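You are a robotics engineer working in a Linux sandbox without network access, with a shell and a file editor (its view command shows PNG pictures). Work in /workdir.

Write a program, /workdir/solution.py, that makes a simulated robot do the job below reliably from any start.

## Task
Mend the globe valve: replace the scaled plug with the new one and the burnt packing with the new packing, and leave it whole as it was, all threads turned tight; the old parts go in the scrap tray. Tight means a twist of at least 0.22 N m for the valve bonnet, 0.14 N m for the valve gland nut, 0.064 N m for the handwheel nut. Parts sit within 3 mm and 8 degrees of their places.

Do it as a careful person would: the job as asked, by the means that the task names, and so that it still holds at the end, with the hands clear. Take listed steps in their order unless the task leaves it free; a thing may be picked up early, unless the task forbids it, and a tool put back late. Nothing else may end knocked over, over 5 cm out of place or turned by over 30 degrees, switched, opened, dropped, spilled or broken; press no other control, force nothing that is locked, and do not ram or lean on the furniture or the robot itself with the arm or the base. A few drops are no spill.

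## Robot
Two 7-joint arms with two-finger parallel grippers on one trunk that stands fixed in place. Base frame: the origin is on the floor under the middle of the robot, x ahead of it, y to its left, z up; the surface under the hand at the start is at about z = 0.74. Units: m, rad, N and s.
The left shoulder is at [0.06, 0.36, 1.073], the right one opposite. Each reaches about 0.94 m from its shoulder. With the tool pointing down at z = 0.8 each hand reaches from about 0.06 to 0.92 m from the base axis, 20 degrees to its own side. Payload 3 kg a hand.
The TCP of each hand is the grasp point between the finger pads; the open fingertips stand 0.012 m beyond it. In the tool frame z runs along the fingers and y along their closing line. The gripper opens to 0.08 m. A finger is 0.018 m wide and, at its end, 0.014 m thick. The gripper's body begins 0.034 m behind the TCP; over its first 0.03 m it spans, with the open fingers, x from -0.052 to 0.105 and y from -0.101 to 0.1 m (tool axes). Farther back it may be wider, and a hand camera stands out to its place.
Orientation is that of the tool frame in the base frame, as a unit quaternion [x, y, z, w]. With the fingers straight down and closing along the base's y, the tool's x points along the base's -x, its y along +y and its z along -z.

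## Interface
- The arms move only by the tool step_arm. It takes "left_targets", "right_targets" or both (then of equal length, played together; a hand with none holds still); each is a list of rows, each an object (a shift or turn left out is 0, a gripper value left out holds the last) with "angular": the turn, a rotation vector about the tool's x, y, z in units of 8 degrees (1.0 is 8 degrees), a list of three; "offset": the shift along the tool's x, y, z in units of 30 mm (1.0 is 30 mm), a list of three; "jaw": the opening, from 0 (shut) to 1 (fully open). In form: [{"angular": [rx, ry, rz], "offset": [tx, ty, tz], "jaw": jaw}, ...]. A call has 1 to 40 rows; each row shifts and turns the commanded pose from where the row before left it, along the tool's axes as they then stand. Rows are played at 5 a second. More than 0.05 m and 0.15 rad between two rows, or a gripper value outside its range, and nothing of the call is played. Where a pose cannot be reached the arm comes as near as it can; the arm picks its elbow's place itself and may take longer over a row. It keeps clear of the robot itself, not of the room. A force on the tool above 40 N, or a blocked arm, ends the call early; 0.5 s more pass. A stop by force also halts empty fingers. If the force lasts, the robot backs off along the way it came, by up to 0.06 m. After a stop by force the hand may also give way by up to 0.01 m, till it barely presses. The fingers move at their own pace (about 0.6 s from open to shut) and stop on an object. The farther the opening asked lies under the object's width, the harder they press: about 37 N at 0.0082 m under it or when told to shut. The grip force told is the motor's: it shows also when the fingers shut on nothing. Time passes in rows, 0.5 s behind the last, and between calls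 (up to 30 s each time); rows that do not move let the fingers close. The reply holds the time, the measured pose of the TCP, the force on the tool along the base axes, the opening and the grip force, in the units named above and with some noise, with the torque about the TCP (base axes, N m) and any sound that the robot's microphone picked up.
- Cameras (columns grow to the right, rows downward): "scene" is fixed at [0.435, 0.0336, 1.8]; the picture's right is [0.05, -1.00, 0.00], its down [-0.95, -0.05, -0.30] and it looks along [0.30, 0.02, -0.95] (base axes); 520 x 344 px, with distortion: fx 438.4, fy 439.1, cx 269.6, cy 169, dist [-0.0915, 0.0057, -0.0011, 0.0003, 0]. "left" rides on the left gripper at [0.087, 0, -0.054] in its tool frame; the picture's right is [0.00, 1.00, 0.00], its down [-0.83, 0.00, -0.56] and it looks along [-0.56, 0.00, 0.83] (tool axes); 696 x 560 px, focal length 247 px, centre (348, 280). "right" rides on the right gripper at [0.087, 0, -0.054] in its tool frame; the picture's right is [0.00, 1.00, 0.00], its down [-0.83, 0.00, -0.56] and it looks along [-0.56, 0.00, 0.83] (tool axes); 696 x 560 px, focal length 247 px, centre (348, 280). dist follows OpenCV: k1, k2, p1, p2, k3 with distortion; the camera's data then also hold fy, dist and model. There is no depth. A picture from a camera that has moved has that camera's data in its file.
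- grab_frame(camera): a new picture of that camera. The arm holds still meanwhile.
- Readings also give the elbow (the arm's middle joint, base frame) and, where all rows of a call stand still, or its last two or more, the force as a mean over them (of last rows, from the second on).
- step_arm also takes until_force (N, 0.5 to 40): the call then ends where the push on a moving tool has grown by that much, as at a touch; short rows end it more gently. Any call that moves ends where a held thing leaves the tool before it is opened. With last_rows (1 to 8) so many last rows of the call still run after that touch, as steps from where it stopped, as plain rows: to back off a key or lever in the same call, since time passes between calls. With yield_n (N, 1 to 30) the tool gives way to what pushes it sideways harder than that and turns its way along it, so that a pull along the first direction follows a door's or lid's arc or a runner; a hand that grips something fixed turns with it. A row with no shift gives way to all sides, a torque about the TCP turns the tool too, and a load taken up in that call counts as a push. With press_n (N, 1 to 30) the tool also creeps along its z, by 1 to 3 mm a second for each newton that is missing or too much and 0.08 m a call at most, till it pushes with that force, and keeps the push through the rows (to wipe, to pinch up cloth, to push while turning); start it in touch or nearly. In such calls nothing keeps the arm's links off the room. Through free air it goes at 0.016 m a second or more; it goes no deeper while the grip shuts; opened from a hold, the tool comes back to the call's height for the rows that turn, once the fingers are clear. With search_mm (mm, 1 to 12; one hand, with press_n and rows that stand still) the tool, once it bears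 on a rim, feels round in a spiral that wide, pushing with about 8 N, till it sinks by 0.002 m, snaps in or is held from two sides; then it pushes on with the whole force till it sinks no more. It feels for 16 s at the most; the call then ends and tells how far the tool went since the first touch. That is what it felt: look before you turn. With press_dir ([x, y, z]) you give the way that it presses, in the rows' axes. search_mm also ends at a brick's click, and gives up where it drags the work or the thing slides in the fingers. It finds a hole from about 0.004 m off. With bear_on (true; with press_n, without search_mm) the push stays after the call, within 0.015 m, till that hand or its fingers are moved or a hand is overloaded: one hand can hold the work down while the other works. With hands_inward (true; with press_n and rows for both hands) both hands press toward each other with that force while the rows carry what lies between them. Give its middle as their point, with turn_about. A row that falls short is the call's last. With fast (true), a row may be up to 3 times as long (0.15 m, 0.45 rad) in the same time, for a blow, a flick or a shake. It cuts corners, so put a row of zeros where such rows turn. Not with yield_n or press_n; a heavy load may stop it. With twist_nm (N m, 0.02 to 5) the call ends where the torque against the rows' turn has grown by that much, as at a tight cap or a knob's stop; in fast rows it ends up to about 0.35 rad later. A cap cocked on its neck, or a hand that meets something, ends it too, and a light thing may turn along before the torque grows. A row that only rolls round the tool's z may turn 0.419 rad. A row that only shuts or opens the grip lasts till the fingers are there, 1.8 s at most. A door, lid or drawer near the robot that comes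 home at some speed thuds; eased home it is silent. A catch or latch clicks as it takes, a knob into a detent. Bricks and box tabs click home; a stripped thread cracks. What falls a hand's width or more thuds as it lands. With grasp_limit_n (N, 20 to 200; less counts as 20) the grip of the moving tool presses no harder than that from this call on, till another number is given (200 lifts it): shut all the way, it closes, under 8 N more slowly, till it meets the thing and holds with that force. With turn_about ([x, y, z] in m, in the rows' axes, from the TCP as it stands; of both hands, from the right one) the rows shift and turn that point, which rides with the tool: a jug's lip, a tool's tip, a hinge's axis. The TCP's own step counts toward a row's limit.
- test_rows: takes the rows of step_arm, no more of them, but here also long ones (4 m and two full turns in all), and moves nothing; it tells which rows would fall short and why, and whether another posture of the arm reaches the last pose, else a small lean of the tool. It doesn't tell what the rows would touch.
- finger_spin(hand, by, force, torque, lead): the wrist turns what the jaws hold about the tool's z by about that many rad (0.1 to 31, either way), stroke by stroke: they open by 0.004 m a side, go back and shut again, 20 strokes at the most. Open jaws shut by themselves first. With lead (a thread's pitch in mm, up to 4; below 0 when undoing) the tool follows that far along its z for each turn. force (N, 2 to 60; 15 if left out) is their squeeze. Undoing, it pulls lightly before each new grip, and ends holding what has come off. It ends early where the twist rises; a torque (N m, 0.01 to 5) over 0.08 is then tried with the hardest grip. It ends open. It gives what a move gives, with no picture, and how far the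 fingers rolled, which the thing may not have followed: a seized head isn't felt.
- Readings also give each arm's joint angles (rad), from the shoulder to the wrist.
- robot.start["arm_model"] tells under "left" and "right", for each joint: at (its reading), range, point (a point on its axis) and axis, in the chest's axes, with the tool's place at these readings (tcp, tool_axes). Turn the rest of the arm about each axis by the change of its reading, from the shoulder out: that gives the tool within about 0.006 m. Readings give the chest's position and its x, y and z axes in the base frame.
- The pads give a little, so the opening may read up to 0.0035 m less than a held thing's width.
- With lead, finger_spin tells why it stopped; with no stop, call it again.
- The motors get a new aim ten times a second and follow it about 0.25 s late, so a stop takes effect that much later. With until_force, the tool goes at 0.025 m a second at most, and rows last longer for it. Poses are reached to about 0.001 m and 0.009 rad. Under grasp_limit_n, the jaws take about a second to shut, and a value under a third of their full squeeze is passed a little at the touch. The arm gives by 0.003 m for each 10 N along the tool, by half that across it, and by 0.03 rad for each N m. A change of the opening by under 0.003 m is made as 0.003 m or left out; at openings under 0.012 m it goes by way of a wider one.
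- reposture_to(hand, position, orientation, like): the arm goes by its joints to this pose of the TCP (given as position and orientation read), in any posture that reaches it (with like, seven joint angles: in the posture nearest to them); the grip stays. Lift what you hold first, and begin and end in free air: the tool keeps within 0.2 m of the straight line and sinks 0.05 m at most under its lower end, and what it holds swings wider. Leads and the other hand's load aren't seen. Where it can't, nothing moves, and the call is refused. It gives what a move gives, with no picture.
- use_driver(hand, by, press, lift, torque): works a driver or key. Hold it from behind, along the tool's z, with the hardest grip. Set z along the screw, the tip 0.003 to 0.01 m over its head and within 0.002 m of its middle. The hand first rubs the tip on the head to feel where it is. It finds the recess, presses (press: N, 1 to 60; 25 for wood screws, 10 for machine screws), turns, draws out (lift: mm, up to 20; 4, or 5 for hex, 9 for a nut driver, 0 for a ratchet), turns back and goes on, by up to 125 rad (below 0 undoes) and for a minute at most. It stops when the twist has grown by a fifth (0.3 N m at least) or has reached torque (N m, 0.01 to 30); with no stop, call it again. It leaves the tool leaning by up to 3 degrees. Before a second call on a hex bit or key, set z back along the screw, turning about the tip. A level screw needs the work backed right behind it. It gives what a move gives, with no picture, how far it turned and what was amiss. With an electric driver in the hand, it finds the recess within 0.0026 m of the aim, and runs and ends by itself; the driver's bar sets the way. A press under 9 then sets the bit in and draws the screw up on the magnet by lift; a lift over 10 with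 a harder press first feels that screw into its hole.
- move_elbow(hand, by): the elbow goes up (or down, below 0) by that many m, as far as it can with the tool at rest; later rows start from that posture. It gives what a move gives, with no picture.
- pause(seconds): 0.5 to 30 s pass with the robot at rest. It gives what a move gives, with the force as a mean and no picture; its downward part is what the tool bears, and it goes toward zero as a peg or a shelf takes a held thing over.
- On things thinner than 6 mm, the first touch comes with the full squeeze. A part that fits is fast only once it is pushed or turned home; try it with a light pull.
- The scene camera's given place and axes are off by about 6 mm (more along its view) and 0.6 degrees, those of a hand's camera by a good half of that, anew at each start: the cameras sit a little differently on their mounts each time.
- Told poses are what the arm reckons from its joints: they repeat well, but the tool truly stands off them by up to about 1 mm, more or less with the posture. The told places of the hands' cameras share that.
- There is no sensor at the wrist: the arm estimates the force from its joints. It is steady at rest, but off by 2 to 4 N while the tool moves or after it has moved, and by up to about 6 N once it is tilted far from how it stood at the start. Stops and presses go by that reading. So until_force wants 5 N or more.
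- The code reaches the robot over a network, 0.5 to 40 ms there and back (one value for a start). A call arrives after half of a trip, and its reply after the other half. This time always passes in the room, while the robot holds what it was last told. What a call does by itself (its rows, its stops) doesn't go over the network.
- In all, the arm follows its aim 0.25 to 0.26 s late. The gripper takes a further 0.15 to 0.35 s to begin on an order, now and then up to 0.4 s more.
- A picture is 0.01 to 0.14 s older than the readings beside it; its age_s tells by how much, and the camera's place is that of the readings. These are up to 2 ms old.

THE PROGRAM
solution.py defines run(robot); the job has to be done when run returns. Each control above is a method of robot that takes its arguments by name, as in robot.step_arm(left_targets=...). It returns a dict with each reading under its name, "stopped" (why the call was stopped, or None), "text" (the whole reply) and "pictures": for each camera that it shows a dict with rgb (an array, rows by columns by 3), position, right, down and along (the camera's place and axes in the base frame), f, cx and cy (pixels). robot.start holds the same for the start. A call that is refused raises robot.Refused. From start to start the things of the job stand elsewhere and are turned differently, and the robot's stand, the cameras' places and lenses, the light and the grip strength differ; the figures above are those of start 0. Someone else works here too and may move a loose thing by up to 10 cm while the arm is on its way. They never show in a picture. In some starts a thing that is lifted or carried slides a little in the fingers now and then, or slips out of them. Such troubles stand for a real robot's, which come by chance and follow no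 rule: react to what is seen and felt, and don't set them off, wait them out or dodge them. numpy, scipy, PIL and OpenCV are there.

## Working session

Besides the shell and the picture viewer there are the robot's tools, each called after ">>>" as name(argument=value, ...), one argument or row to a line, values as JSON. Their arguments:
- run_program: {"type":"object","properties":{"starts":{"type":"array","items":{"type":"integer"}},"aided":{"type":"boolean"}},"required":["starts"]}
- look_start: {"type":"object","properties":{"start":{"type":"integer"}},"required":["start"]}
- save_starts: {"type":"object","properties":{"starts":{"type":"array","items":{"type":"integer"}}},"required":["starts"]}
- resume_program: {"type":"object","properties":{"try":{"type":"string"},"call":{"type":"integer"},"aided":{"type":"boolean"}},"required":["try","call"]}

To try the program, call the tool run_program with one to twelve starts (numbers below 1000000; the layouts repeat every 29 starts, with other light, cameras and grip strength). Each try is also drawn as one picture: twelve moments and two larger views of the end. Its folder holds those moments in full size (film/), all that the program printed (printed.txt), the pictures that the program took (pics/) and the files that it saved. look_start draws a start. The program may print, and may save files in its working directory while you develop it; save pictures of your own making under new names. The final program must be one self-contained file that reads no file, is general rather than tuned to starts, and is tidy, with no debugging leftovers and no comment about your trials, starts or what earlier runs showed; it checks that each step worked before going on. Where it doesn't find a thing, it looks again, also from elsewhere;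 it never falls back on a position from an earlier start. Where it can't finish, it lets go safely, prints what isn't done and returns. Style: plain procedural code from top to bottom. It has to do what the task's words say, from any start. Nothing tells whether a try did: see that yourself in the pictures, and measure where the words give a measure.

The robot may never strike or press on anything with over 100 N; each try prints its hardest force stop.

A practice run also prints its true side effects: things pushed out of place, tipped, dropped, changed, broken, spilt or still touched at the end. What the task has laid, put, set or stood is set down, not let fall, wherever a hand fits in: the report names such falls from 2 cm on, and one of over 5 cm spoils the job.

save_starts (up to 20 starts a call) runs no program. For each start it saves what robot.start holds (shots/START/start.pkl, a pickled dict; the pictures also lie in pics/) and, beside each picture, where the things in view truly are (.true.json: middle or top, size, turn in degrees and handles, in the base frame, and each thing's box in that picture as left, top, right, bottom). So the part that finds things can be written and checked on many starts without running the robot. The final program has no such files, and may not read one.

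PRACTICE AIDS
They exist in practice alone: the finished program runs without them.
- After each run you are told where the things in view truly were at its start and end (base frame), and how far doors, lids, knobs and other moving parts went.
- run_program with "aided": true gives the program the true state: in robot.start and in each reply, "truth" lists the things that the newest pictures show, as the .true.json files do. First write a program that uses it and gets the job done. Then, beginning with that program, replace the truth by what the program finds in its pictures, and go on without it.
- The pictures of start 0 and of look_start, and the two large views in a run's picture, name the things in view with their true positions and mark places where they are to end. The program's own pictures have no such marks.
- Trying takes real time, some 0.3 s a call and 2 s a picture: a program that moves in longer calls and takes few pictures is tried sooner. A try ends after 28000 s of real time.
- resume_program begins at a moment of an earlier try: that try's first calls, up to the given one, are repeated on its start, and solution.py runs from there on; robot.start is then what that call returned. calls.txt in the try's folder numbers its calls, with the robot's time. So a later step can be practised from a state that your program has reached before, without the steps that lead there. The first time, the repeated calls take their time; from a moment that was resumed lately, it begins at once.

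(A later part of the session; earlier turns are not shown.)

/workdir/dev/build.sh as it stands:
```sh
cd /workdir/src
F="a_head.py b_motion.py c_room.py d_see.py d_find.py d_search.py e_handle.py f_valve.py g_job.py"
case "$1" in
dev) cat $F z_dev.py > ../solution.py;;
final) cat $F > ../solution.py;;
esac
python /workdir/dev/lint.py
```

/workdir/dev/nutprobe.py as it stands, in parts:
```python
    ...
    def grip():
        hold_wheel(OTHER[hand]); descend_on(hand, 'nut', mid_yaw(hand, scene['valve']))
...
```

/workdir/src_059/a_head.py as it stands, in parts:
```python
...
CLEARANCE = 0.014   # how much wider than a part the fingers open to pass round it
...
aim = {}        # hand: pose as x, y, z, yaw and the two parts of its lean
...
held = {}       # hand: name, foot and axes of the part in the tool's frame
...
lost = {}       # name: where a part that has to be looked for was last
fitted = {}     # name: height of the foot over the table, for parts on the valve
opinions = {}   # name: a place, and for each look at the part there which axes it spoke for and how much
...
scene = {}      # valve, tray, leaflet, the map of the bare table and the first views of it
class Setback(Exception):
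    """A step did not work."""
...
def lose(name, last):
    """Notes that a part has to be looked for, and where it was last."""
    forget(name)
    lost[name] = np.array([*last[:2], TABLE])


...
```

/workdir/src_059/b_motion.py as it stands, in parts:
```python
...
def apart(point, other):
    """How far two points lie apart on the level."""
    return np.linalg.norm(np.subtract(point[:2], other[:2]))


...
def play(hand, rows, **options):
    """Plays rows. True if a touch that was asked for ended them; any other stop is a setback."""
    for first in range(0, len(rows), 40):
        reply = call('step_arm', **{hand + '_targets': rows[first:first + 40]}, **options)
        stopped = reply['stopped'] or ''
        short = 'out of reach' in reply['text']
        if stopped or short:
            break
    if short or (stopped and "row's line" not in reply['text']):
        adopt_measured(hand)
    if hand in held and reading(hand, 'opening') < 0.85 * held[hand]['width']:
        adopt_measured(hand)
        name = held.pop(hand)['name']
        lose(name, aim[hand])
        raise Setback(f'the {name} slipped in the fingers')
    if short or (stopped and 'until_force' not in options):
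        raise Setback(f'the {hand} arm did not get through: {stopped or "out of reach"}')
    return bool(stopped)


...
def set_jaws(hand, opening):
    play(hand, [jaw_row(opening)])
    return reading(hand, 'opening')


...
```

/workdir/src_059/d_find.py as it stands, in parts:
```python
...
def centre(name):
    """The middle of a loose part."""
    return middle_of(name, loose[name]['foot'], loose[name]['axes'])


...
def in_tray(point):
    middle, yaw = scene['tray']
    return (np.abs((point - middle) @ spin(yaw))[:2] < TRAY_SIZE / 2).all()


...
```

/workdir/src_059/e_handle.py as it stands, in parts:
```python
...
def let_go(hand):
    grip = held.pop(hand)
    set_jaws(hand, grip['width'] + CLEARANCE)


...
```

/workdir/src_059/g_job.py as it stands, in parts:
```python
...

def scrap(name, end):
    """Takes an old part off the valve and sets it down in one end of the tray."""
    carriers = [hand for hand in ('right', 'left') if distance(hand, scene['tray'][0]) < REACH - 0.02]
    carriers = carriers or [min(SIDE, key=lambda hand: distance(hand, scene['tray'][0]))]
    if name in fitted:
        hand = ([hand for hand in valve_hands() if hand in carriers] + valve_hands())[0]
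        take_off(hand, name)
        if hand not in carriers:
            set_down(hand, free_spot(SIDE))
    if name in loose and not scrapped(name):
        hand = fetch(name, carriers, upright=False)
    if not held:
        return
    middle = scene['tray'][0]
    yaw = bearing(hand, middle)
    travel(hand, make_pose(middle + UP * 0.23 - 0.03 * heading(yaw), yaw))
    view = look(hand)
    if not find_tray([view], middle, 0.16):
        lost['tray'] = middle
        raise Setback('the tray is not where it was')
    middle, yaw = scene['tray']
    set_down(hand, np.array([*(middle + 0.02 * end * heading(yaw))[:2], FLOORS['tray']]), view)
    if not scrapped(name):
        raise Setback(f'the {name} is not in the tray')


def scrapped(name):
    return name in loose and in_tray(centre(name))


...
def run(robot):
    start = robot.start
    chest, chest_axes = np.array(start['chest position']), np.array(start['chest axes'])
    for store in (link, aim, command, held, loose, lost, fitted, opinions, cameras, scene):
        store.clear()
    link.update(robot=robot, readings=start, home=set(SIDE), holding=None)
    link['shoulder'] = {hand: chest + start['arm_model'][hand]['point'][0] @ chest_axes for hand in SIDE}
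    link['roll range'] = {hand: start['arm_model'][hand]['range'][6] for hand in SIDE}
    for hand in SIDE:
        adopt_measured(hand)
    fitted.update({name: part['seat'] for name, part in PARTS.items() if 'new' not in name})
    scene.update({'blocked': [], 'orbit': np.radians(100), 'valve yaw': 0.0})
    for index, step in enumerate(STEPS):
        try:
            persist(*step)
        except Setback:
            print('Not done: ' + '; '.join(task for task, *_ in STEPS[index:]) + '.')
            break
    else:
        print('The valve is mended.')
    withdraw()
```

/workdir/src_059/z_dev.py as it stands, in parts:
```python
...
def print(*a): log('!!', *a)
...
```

View /tmp/mont.png

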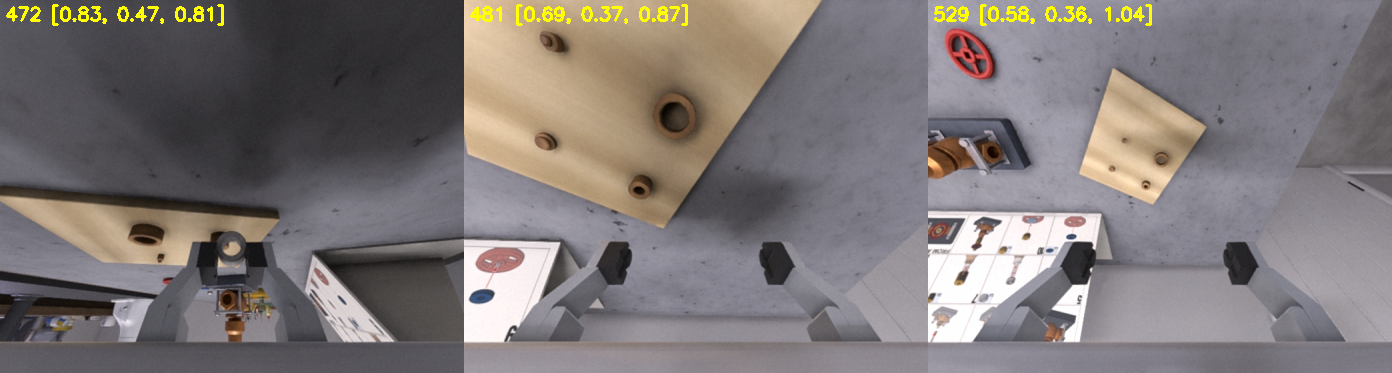

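```bash
cd /workdir && cat dev/drop.py && python - <<'E'
def sub(f,a,b):
    p='src/'+f; s=open(p).read(); assert s.count(a)==1,(f,a); open(p,'w').write(s.replace(a,b))
sub('a_head.py',"fitted = {}     # name","dropped = set()  # parts that have slipped from the fingers and have not been set down since\nfitted = {}     # name")
sub('b_motion.py',"""        lose(name, aim[hand])
        raise Setback(f'the {name} slipped""","""        lose(name, aim[hand])
        dropped.add(name)
        raise Setback(f'the {name} slipped""")
sub('e_handle.py',"""    grip = held.pop(hand)
    set_jaws(hand, grip['width'] + CLEARANCE)""","""    grip = held.pop(hand)
    dropped.discard(grip['name'])
    set_jaws(hand, grip['width'] + CLEARANCE)""")
sub('g_job.py',"""    return name in loose and in_tray(centre(name))
""","""    \"\"\"Whether an old part is in the tray. One that fell in has to be set down anew, unless it cannot be taken.\"\"\"
    if name not in loose or not in_tray(centre(name)):
        return False
    return name not in dropped or sum(apart(bad, centre(name)) < 0.03 for bad in scene['blocked']) > 3
""")
sub('g_job.py',"""            scrap(name, end)


def check_seated""","""            scrap(name, end)
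        if name in dropped:
            print(f'The {name} fell into the tray and could not be set down anew.')


def check_seated""")
sub('g_job.py',"held, loose, lost, fitted, opinions","held, loose, lost, dropped, fitted, opinions")
s=open('src/a_head.py').read()
import re
s=re.sub(r'(?m)^(\w+ = (?:\{\}|set\(\))) +# ',lambda m:m[1].ljust(17)+'# ',s)
open('src/a_head.py','w').write(s)
E
grep -n "scrapped" src/*.py; grep -A11 '^link = ' src/a_head.py; sh dev/build.sh final
```

```text
RNG = np.random.default_rng()
FUSE, DROPS = {}, {}
_close_on = close_on
def close_on(hand, name, *a):
    _close_on(hand, name, *a)
    FUSE.pop(hand, None)
    if RNG.random() < CFG.get('p', 0.45) and DROPS.get(STEP[0], 0) < CFG.get('most', 1) and name in CFG.get('which', PARTS):
        FUSE[hand] = int(RNG.integers(3, 13 if name in loose or tool(hand)[0][2] < 0.84 and 'plug' not in name else 30))
_call2 = call
def call(control, **a):
    hand = 'left' if 'left_targets' in a else 'right'
    inside = {f.name for f in traceback.extract_stack()}
    if control == 'step_arm' and hand in held and hand in FUSE and not inside & {'screw_down', 'let_go'} and not ('feel' in inside and 'draw_off' not in inside):
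        rows = a[hand + '_targets']
        if FUSE[hand] >= len(rows):
            FUSE[hand] -= len(rows)
        else:
            k = FUSE.pop(hand); DROPS[STEP[0]] = DROPS.get(STEP[0], 0) + 1
            rows = [dict(r) for r in rows[:k + 3]]
            rows[k].update(jaw_row(held[hand]['width'] + 0.012))
            a[hand + '_targets'] = rows + [{}, {}, {}, {'jaw': 0}, {}]
            log('@DROP', held[hand]['name'])
            r = dict(_call2(control, **a)); r['stopped'] = 'the held thing left the tool'
            r['text'] = r['text'].replace("row's line", '')
            return r
    return _call2(control, **a)
src/e_handle.py:222:    beside = [other for other, part in loose.items() if other != name and not scrapped(other)
src/g_job.py:37:    if name in loose and not scrapped(name):
src/g_job.py:50:    if not scrapped(name):
src/g_job.py:54:def scrapped(name):
src/g_job.py:68:        if not scrapped(name):
link = {}        # the robot and its newest readings
aim = {}         # hand: pose as x, y, z, yaw and the two parts of its lean
command = {}     # hand: position and axes that the robot has been told to hold
held = {}        # hand: name, foot and axes of the part in the tool's frame
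loose = {}       # name: foot, axes and floor of a part that is off the valve
lost = {}        # name: where a part that has to be looked for was last
dropped = set()  # parts that have slipped from the fingers and have not been set down since
fitted = {}      # name: height of the foot over the table, for parts on the valve
opinions = {}    # name: a place, and for each look at the part there which axes it spoke for and how much
cameras = {}     # hand: shift and turn of the camera on its mount, and the table's colour in it
scene = {}       # valve, tray, leaflet, the map of the bare table and the first views of it

unused set()
lines 1887 long []
```

```bash
cd /workdir && cat dev/cfg.json && sh dev/build.sh final && wc -l solution.py && diff final_059.py solution.py
```

```text
{}
unused set()
lines 1887 long []
1887 solution.py
88,97c88,98
< link = {}       # the robot and its newest readings
< aim = {}        # hand: pose as x, y, z, yaw and the two parts of its lean
< command = {}    # hand: position and axes that the robot has been told to hold
< held = {}       # hand: name, foot and axes of the part in the tool's frame
< loose = {}      # name: foot, axes and floor of a part that is off the valve
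< lost = {}       # name: where a part that has to be looked for was last
< fitted = {}     # name: height of the foot over the table, for parts on the valve
< opinions = {}   # name: a place, and for each look at the part there which axes it spoke for and how much
< cameras = {}    # hand: shift and turn of the camera on its mount, and the table's colour in it
< scene = {}      # valve, tray, leaflet, the map of the bare table and the first views of it
---
> link = {}        # the robot and its newest readings
> aim = {}         # hand: pose as x, y, z, yaw and the two parts of its lean
> command = {}     # hand: position and axes that the robot has been told to hold
> held = {}        # hand: name, foot and axes of the part in the tool's frame
> loose = {}       # name: foot, axes and floor of a part that is off the valve
> lost = {}        # name: where a part that has to be looked for was last
> dropped = set()  # parts that have slipped from the fingers and have not been set down since
> fitted = {}      # name: height of the foot over the table, for parts on the valve
> opinions = {}    # name: a place, and for each look at the part there which axes it spoke for and how much
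> cameras = {}     # hand: shift and turn of the camera on its mount, and the table's colour in it
> scene = {}       # valve, tray, leaflet, the map of the bare table and the first views of it
278a280
>         dropped.add(name)
1219a1222
>     dropped.discard(grip['name'])
1745c1748,1751
<     return name in loose and in_tray(centre(name))
---
>     """Whether an old part is in the tray. One that fell in has to be set down anew, unless it cannot be taken."""
>     if name not in loose or not in_tray(centre(name)):
>         return False
>     return name not in dropped or sum(apart(bad, centre(name)) < 0.03 for bad in scene['blocked']) > 3
1756a1763,1764
>         if name in dropped:
>             print(f'The {name} fell into the tray and could not be set down anew.')
1862c1870
<     for store in (link, aim, command, held, loose, lost, fitted, opinions, cameras, scene):
---
>     for store in (link, aim, command, held, loose, lost, dropped, fitted, opinions, cameras, scene):
```

>>> run_program(
  starts=[1076],
)

```text
start 1076: the program ran to its end; ended at 1195 s after 713 calls; force stops 0; side effects: none; picture: runs/060_start1076/film.png
truly, at the start (base frame, m): new plug middle [0.679, 0.36, 0.774], turned 156.0 degrees; new packing middle [0.908, 0.369, 0.745], turned 25.0 degrees; red handwheel middle [0.735, 0.08, 0.9], turned -90.0 degrees; wheel washer middle [0.735, 0.08, 0.907], turned -90.0 degrees; valve bonnet middle [0.735, 0.08, 0.836], turned -90.0 degrees; valve gland nut middle [0.735, 0.08, 0.868], turned -90.0 degrees; handwheel nut middle [0.735, 0.08, 0.916], turned -90.0 degrees; globe scrap top [0.745, -0.167, 0.744], turned -54.0 degrees; scrap tray middle [0.745, -0.167, 0.751], turned -54.0 degrees; valve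 spares board middle [0.727, 0.316, 0.75], turned -95.0 degrees
truly, at the end (base frame, m): valve spindle middle [0.733, 0.081, 0.87], turned -92.0 degrees; red handwheel middle [0.733, 0.08, 0.9], turned -92.0 degrees; wheel washer middle [0.733, 0.081, 0.907], turned -50.0 degrees; valve bonnet middle [0.733, 0.081, 0.836], turned -2.0 degrees; valve gland nut middle [0.733, 0.081, 0.868], turned 80.0 degrees; handwheel nut middle [0.733, 0.081, 0.916], turned 151.0 degrees; scaled plug middle [0.758, -0.185, 0.769], turned -54.0 degrees; burnt packing middle [0.734, -0.153, 0.749], turned -76.0 degrees; globe scrap top [0.745, -0.167, 0.744], turned -54.0 degrees; yellow duster middle [0.518, -0.645, 0.759], its own corners [[0.622, -0.724, 0.756], [0.555, -0.627, 0.743], [0.515, -0.489, 0.741], [0.435, -0.733, 0.741]], 35% lying open
The valve is mended.
```

```bash
cd /workdir && sed -n 1560,1887p solution.py
```

```text
    unscrew(hand, name, roll_poses, yaw, stroke_ends(hand)[1], 0.4)
    close_on(hand, name, tool(hand)[0] - UP * PARTS[name]['grip'], np.eye(3))
    draw_off(hand)


def lift_off(hand, name):
    descend_on(hand, name, bearing(hand, scene['valve']))
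    close_on(hand, name, on_axis(fitted[name]), np.eye(3))
    draw_off(hand)


def unscrew_bonnet():
    """Undoes the bonnet and leaves it resting on its thread."""
    hand = valve_hands()[0]
    height, ahead = fitted['bonnet'] + PARTS['bonnet']['grip'], bearing(hand, scene['valve'])
    over_valve(hand, SPINDLE_TIP + 0.03, ahead, 0.046)
    rise(hand)
    untwist(hand, 0.3)
    while True:
        start, end = sorted([ahead + SIDE[hand] * scene['orbit'], ahead - SIDE[hand] * np.radians(10)])
        poses = orbit_poses(hand, start, end, height, 0)
        behind = shifted(poses[0], -0.04 * heading(start) + UP * 0.01)
        scene['orbit'] = max(scene['orbit'] - 0.2, 0.8)
        if scene['orbit'] == 0.8 or reachable(hand, at_height(behind, TRAVEL), behind, *poses):
            break
    travel(hand, behind)
    glide(hand, shifted(poses[0], -0.012 * heading(start)))
    try:
        if feel(hand, poses[0], force=8, step=0.004):
            raise Setback('something is in the way of the fingers at the bonnet')
        unscrew(hand, 'bonnet', orbit_poses, start, end, 0.14)
        feel(hand, shifted(aim[hand], -UP * 0.008))
    finally:
        set_jaws(hand, 0.046)
        glide(hand, shifted(aim[hand], UP * 0.01 - 0.065 * axes_of(aim[hand])[:, 2] * [1, 1, 0]))
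        glide(hand, make_pose([*aim[hand][:2], TRAVEL], aim[hand][3]))
    for name in fitted.keys() & {'bonnet', 'old packing'}:
        fitted[name] = PARTS[name]['seat'] + BONNET_LIFT


def lower_onto(hand, rest, mouth, yaw):
    """Lowers the held part onto the valve till its foot is at the rest height; it stays in the fingers."""
    name = held[hand]['name']
    travel(hand, carrying_pose(hand, on_axis(mouth + 0.025), bearing(hand, scene['valve'])))
    see_held(hand, see_valve(hand))
    if abs(standing_tilt(held[hand]['axes'][:, 2])) > 0.12:
        raise Setback(f'the {name} has swung in the fingers')
    goal = carrying_pose(hand, on_axis(rest - 0.003), yaw)
    if 'spindle' in fitted:
        goal[2] = max(goal[2], on_axis(LOWEST_OVER_SPINDLE)[2])
    if abs(yaw - aim[hand][3]) > 0.6:
        glide(hand, at_height(goal, aim[hand][2]))
    glide(hand, carrying_pose(hand, on_axis(mouth + 0.006), yaw))
    for nudge in range(12):
        aside = 0.0008 * np.sqrt(nudge) * heading(yaw + 2.4 * nudge)
        if nudge:
            move(hand, shifted(aim[hand], UP * 0.003), at_height(shifted(goal, aside), aim[hand][2] + 0.003))
        if not feel(hand, shifted(goal, aside), step=0.003) or held_foot(hand)[2] < on_axis(rest + 0.003)[2]:
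            return
    raise Setback(f'the {name} does not go onto the valve')


def screw_down(hand, name, turns, pitch):
    """Runs the held part down its thread to a little short of its seat."""
    start, end, size = stroke_ends(hand)[0], aim[hand][3], PARTS[name]
    share, height = (end - start) / TURN, held_foot(hand)[2] - TABLE - 0.0008
    shut, wide = jaw_row(0), jaw_row(size['jaws'] + 0.012)
    move(hand, *[carrying_pose(hand, on_axis(height - pitch * share * k), end - share * TURN * k)
                 for k in np.linspace(0, 1, 15)[1:]], turn=0.4, fast=True)
    del held[hand]
    done = share
    while True:
        fitted[name] = size['seat'] + pitch * (turns - done)
        share = min(share, turns - 0.15 - done)
        if share < 0.01:
            break
        first, last = roll_poses(hand, end, end - share * TURN, fitted[name] + size['grip'] - 0.0005, -pitch * share)
        move(hand, first, turn=0.42, before=[wide], after=[shut], fast=True)
        move(hand, last, turn=0.4, fast=True)
        done += share
    move(hand, make_pose(aim[hand][:3], (start + end) / 2), turn=0.42, before=[wide], fast=True)


def tighten(hand, name, torque):
    """Twists a part on till it stands still under the torque, or gives no more than the pads do three times over."""
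    size, firm = PARTS[name], 0
    set_jaws(hand, 0)
    for asked in [torque] * 10 + [0.8 * torque] * 6:    # weak fingers slip a little under the full torque
        if reading(hand, 'opening') < size['jaws'] - 0.004:
            set_jaws(hand, clearing(name))
            lose(name, scene['valve'])
            raise Setback(f'the fingers are not on the {name}')
        text = call('finger_spin', hand=hand, by=7, force=30, torque=asked, lead=1000 * THREADS[name][1])['text']
        adopt_measured(hand)
        told = re.search(r'fingers rolled: *(-?[\d.]+)', text)
        rolled = abs(float(told[1])) if told and 'torque asked' in text else np.inf
        firm = firm + 1 if rolled < 0.45 else 0
        if (rolled < 0.1 or firm == 3) and reading(hand, 'opening') > size['jaws']:
            return
        move(hand, at_height(aim[hand], on_axis(size['seat'] + size['grip'])[2]))
    raise Setback(f'the {name} does not get tight')


def square_spindle():
    """Turns the spindle's square in line with the valve by pinching it between the flat pads."""
    hand = valve_hands()[0]
    ahead = bearing(hand, scene['valve'])
    see_valve_yaw([over_valve(hand, SPINDLE_TIP + 0.03, ahead, 0.022)])
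    yaw = ahead + wrap(scene['valve yaw'] - ahead, np.pi / 2)
    glide(hand, make_pose(on_axis(SPINDLE_TIP + 0.016), yaw))
    if feel(hand, make_pose(on_axis(0.1695), yaw), force=8, step=0.005):
        raise Setback('something is in the way of the fingers at the spindle')
    for twist in (0.5, -0.5, 0.25):
        if set_jaws(hand, 0) < 0.0083:
            move(hand, make_pose(on_axis(0.1695), yaw), after=[jaw_row(0.022)])
            return
        move(hand, make_pose(on_axis(0.1695), yaw + twist), before=[jaw_row(0.022)])
    raise Setback('the square of the spindle does not line up')


def square_wheel():
    """Turns the handwheel till its spokes are in line with the valve, and a little past that to take up the play."""
    hand = valve_hands()[0]
    for allowed in np.radians([3, 3, 4, 5]):
        ahead = bearing(hand, scene['valve'])
        view = over_valve(hand, SPINDLE_TIP + 0.03, ahead, 0.08)
        see_valve_yaw([view])
        turn = wrap(scene['valve yaw'] - spoke_yaw(view, on_axis(fitted['wheel'] + 0.005)), np.pi / 2)
        if abs(turn) < allowed:
            return
        descend_on(hand, 'wheel', ahead)
        poses = [make_pose(aim[hand][:3], ahead + turn + past) for past in (np.copysign(0.14, turn), 0.0)]
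        move(hand, *poses, turn=0.04, before=[jaw_row(0)], after=[{}, {}, jaw_row(clearing('wheel'))])
    raise Setback('the spokes of the handwheel do not line up')


# ---------------------------------------------------------------- the job

def take_off(hand, name):
    """Gets a part off the valve and into a hand."""
    if name == 'nut':
        hold_wheel(OTHER[hand])
    try:
        if name in THREADS:
            unscrew_from_above(hand, name)
        else:
            lift_off(hand, name)
    except Caught:
        if name == 'spindle' and seen_on_valve(name):
            unscrew_bonnet()
        raise
    release_wheel()


def remove(name):
    if name in fitted:
        hand = valve_hands()[0]
        take_off(hand, name)
        set_down(hand, free_spot([hand]))


def scrap(name, end):
    """Takes an old part off the valve and sets it down in one end of the tray."""
    carriers = [hand for hand in ('right', 'left') if distance(hand, scene['tray'][0]) < REACH - 0.02]
    carriers = carriers or [min(SIDE, key=lambda hand: distance(hand, scene['tray'][0]))]
    if name in fitted:
        hand = ([hand for hand in valve_hands() if hand in carriers] + valve_hands())[0]
        take_off(hand, name)
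        if hand not in carriers:
            set_down(hand, free_spot(SIDE))
    if name in loose and not scrapped(name):
        hand = fetch(name, carriers, upright=False)
    if not held:
        return
    middle = scene['tray'][0]
    yaw = bearing(hand, middle)
    travel(hand, make_pose(middle + UP * 0.23 - 0.03 * heading(yaw), yaw))
    view = look(hand)
    if not find_tray([view], middle, 0.16):
        lost['tray'] = middle
        raise Setback('the tray is not where it was')
    middle, yaw = scene['tray']
    set_down(hand, np.array([*(middle + 0.02 * end * heading(yaw))[:2], FLOORS['tray']]), view)
    if not scrapped(name):
        raise Setback(f'the {name} is not in the tray')


def scrapped(name):
    """Whether an old part is in the tray. One that fell in has to be set down anew, unless it cannot be taken."""
    if name not in loose or not in_tray(centre(name)):
        return False
    return name not in dropped or sum(apart(bad, centre(name)) < 0.03 for bad in scene['blocked']) > 3


def gather_scrap():
    """Makes sure that the old parts are in the tray."""
    for name, end in (('old packing', 1), ('old plug', -1)):
        if name not in loose:
            search_table(name)
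        if name not in loose:
            raise Missing(f'the {name} has not been found')
        if not scrapped(name):
            scrap(name, end)
        if name in dropped:
            print(f'The {name} fell into the tray and could not be set down anew.')


def check_seated(name, rest):
    """Looks whether a part has gone home on the valve; one that stands too high is taken off again."""
    lose(name, scene['valve'])
    if not (seen_on_valve(name) or felt_on_valve(name)) or name not in fitted:
        raise Setback(f'the {name} is not on the valve')
    if fitted[name] > rest + 0.004:
        remove(name)
        raise Setback(f'the {name} did not go home')
    note_fitted(name, rest)


def refit(name, mouth):
    """Puts a part on the valve that needs no turning."""
    rest = rest_height(name)
    if name not in fitted:
        if name == 'wheel':
            square_spindle()
        hand = fetch(name, valve_hands())
        yaw = bearing(hand, scene['valve'])
        if name == 'wheel':
            spokes = DOWN @ held[hand]['axes'][:, 0]
            yaw += wrap(scene['valve yaw'] - np.arctan2(spokes[1], spokes[0]) - yaw, np.pi / 2)
        lower_onto(hand, rest, mouth, yaw)
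        let_go(hand)
        note_fitted(name, rest)
    check_seated(name, rest)


def screw_on(name, turns, torque):
    """Puts a nut on its thread, runs it down and tightens it."""
    hand, seat = valve_hands()[0], PARTS[name]['seat']
    rest = rest_height(name) + THREADS[name][0] * THREADS[name][1]
    if name not in fitted:
        fetch(name, [hand])
    if name == 'nut':
        hold_wheel(OTHER[hand])
    if name in fitted:
        fitted[name] = seat
        descend_on(hand, name, mid_yaw(hand, scene['valve']))
    else:
        lower_onto(hand, rest, SPINDLE_TIP, mid_yaw(hand, scene['valve']) + 2.3)
        screw_down(hand, name, turns, (rest - seat) / turns)
    tighten(hand, name, torque)
    fitted.update({part: PARTS[part]['seat'] for part in fitted})
    release_wheel()
    check_seated(name, seat)


def persist(task, step, *arguments):
    """Carries out one step of the job, and begins it again after a setback."""
    setbacks = []
    while len(setbacks) < 12 and sum(isinstance(setback, Missing) for setback in setbacks) < 3:
        try:
            if setbacks:
                make_safe()
            for name in sorted(lost, key=lambda name: name != 'valve'):
                search(name)
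            return step(*arguments)
        except Setback as setback:
            print(f'Setback while trying to {task}: {setback}.')
            setbacks.append(setback)
    raise Setback(f'could not {task}')


STEPS = [
    ('find the valve and its spares', survey),
    ('take off the handwheel nut', remove, 'nut'),
    ('take off the washer', remove, 'washer'),
    ('take off the handwheel', remove, 'wheel'),
    ('take off the gland nut', remove, 'gland'),
    ('take off the gland follower', remove, 'follower'),
    ('undo the bonnet', unscrew_bonnet),
    ('scrap the burnt packing', scrap, 'old packing', 1),
    ('lift out the bonnet and the spindle', remove, 'spindle'),
    ('scrap the scaled plug', scrap, 'old plug', -1),
    ('fit the new plug', refit, 'new plug', BODY_TOP),
    ('fit the spindle and the bonnet', refit, 'spindle', 0.118),
    ('fit the new packing', refit, 'new packing', SPINDLE_TIP),
    ('fit the gland follower', refit, 'follower', SPINDLE_TIP),
    ('tighten the gland nut and, through it, the bonnet', screw_on, 'gland', 8, 0.33),
    ('fit the handwheel', refit, 'wheel', SPINDLE_TIP),
    ('fit the washer', refit, 'washer', SPINDLE_TIP),
    ('tighten the handwheel nut', screw_on, 'nut', 6, 0.13),
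    ('turn the handwheel to where it stood', square_wheel),
    ('have both old parts in the tray', gather_scrap),
]


def withdraw():
    """Lets go of everything and takes both hands away."""
    for _ in range(3):
        try:
            make_safe()
            for hand in SIDE:
                go_home(hand)
            return
        except Setback as setback:
            print(f'Setback while drawing back: {setback}.')


def run(robot):
    start = robot.start
    chest, chest_axes = np.array(start['chest position']), np.array(start['chest axes'])
    for store in (link, aim, command, held, loose, lost, dropped, fitted, opinions, cameras, scene):
        store.clear()
    link.update(robot=robot, readings=start, home=set(SIDE), holding=None)
    link['shoulder'] = {hand: chest + start['arm_model'][hand]['point'][0] @ chest_axes for hand in SIDE}
    link['roll range'] = {hand: start['arm_model'][hand]['range'][6] for hand in SIDE}
    for hand in SIDE:
        adopt_measured(hand)
    fitted.update({name: part['seat'] for name, part in PARTS.items() if 'new' not in name})
    scene.update({'blocked': [], 'orbit': np.radians(100), 'valve yaw': 0.0})
    for index, step in enumerate(STEPS):
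        try:
            persist(*step)
        except Setback:
            print('Not done: ' + '; '.join(task for task, *_ in STEPS[index:]) + '.')
            break
    else:
        print('The valve is mended.')
    withdraw()
```

```bash
cd /workdir && cat runs/060_start1076/printed.txt; echo ---; cat runs/059_start1076/printed.txt
```

```text
The valve is mended.
---
Setback while trying to scrap the scaled plug: the old plug slipped in the fingers.
Setback while trying to fit the new packing: the new packing has moved.
The valve is mended.
```

View /workdir/runs/060_start1076/film.png

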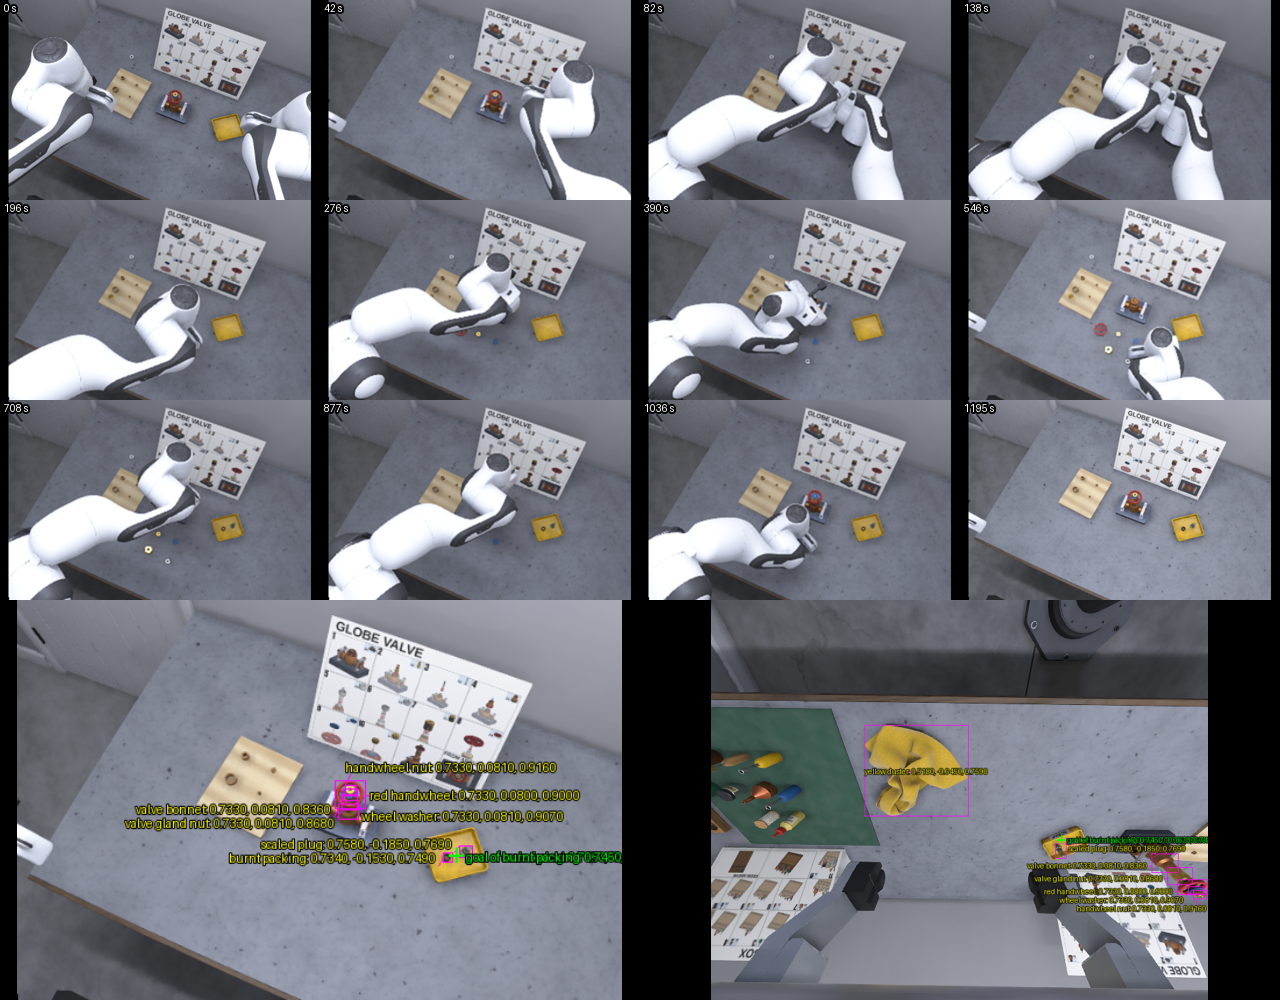

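```bash
cd /workdir && cat dev/drop.py && cat dev/build.sh && ls dev && ls runs | tail -30 && grep -n "=== step" runs/047_start90/log.txt
```

```text
RNG = np.random.default_rng()
FUSE, DROPS = {}, {}
_close_on = close_on
def close_on(hand, name, *a):
    _close_on(hand, name, *a)
    FUSE.pop(hand, None)
    if RNG.random() < CFG.get('p', 0.45) and DROPS.get(STEP[0], 0) < CFG.get('most', 1) and name in CFG.get('which', PARTS):
        FUSE[hand] = int(RNG.integers(3, 13 if name in loose or tool(hand)[0][2] < 0.84 and 'plug' not in name else 30))
_call2 = call
def call(control, **a):
    hand = 'left' if 'left_targets' in a else 'right'
    inside = {f.name for f in traceback.extract_stack()}
    if control == 'step_arm' and hand in held and hand in FUSE and not inside & {'screw_down', 'let_go'} and not ('feel' in inside and 'draw_off' not in inside):
        rows = a[hand + '_targets']
        if FUSE[hand] >= len(rows):
            FUSE[hand] -= len(rows)
        else:
            k = FUSE.pop(hand); DROPS[STEP[0]] = DROPS.get(STEP[0], 0) + 1
            rows = [dict(r) for r in rows[:k + 3]]
            rows[k].update(jaw_row(held[hand]['width'] + 0.012))
            a[hand + '_targets'] = rows + [{}, {}, {}, {'jaw': 0}, {}]
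            log('@DROP', held[hand]['name'])
            r = dict(_call2(control, **a)); r['stopped'] = 'the held thing left the tool'
            r['text'] = r['text'].replace("row's line", '')
            return r
    return _call2(control, **a)
cd /workdir/src
F="a_head.py b_motion.py c_room.py d_see.py d_find.py d_search.py e_handle.py f_valve.py g_job.py"
case "$1" in
dev) cat $F z_dev.py > ../solution.py;;
final) cat $F > ../solution.py;;
esac
python /workdir/dev/lint.py
at.py
br.sh
build.sh
cal1.py
cfg.json
col.py
collect.py
cons.py
crop.py
drop.py
ds.pkl
ds.py
ed.py
ends.py
full.py
hough.py
hshow.py
kin.py
lay.py
lib0.py
lib1.py
lib2.py
lint.py
mont.py
nutprobe.py
pad1.py
pad2.py
pad3.py
piclist.py
probe_gland.py
prof.py
rect.py
shift.py
slides.py
slips.py
strokes.py
sum.sh
sum2.sh
t1.py
t10.py
t11.py
t12.py
t13.py
t14.pkl
t14.py
t15.py
t16.py
t17.pkl
t17.py
t18.py
t19.py
t2.py
t20.py
t21.pkl
t21.py
t22.py
t23.py
t3.py
t4.py
t5.py
t6.py
t7.py
t8.py
t9.py
tight.py
tight2.py
track.py
tt.sh
vl.py
yw.py
053_start90
054_start1019
054_start1020
054_start1021
054_start1022
054_start1023
054_start1024
054_start1025
054_start1026
054_start1027
054_start1028
054_start1033
054_start1047
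055_start81
056_start81
057_start81
058_start81
059_start1029
059_start1030
059_start1031
059_start1032
059_start1034
059_start1035
059_start1036
059_start1037
059_start1038
059_start1039
059_start1041
059_start1076
060_start1076
1:=== step 1 find the valve and its spares call=0 t=0
45:=== step 2 take off the handwheel nut call=57 t=61
112:=== step 3 take off the washer call=122 t=180
140:=== step 4 take off the handwheel call=146 t=202
166:=== step 5 take off the gland nut call=168 t=224
208:=== step 6 take off the gland follower call=205 t=292
234:=== step 7 undo the bonnet call=227 t=314
299:=== step 8 scrap the burnt packing call=292 t=450
355:=== step 9 lift out the bonnet and the spindle call=344 t=514
383:=== step 10 scrap the scaled plug call=369 t=541
437:=== step 11 fit the new plug call=419 t=606
469:=== step 12 fit the spindle and the bonnet call=447 t=646
500:=== step 13 fit the new packing call=473 t=677
555:=== step 14 fit the gland follower call=521 t=743
586:=== step 15 tighten the gland nut and, through it, the bonnet call=545 t=775
655:=== step 16 fit the handwheel call=598 t=920
696:=== step 17 fit the washer call=631 t=962
726:=== step 18 tighten the handwheel nut call=655 t=992
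812:=== step 19 have both old parts in the tray call=728 t=1152
```

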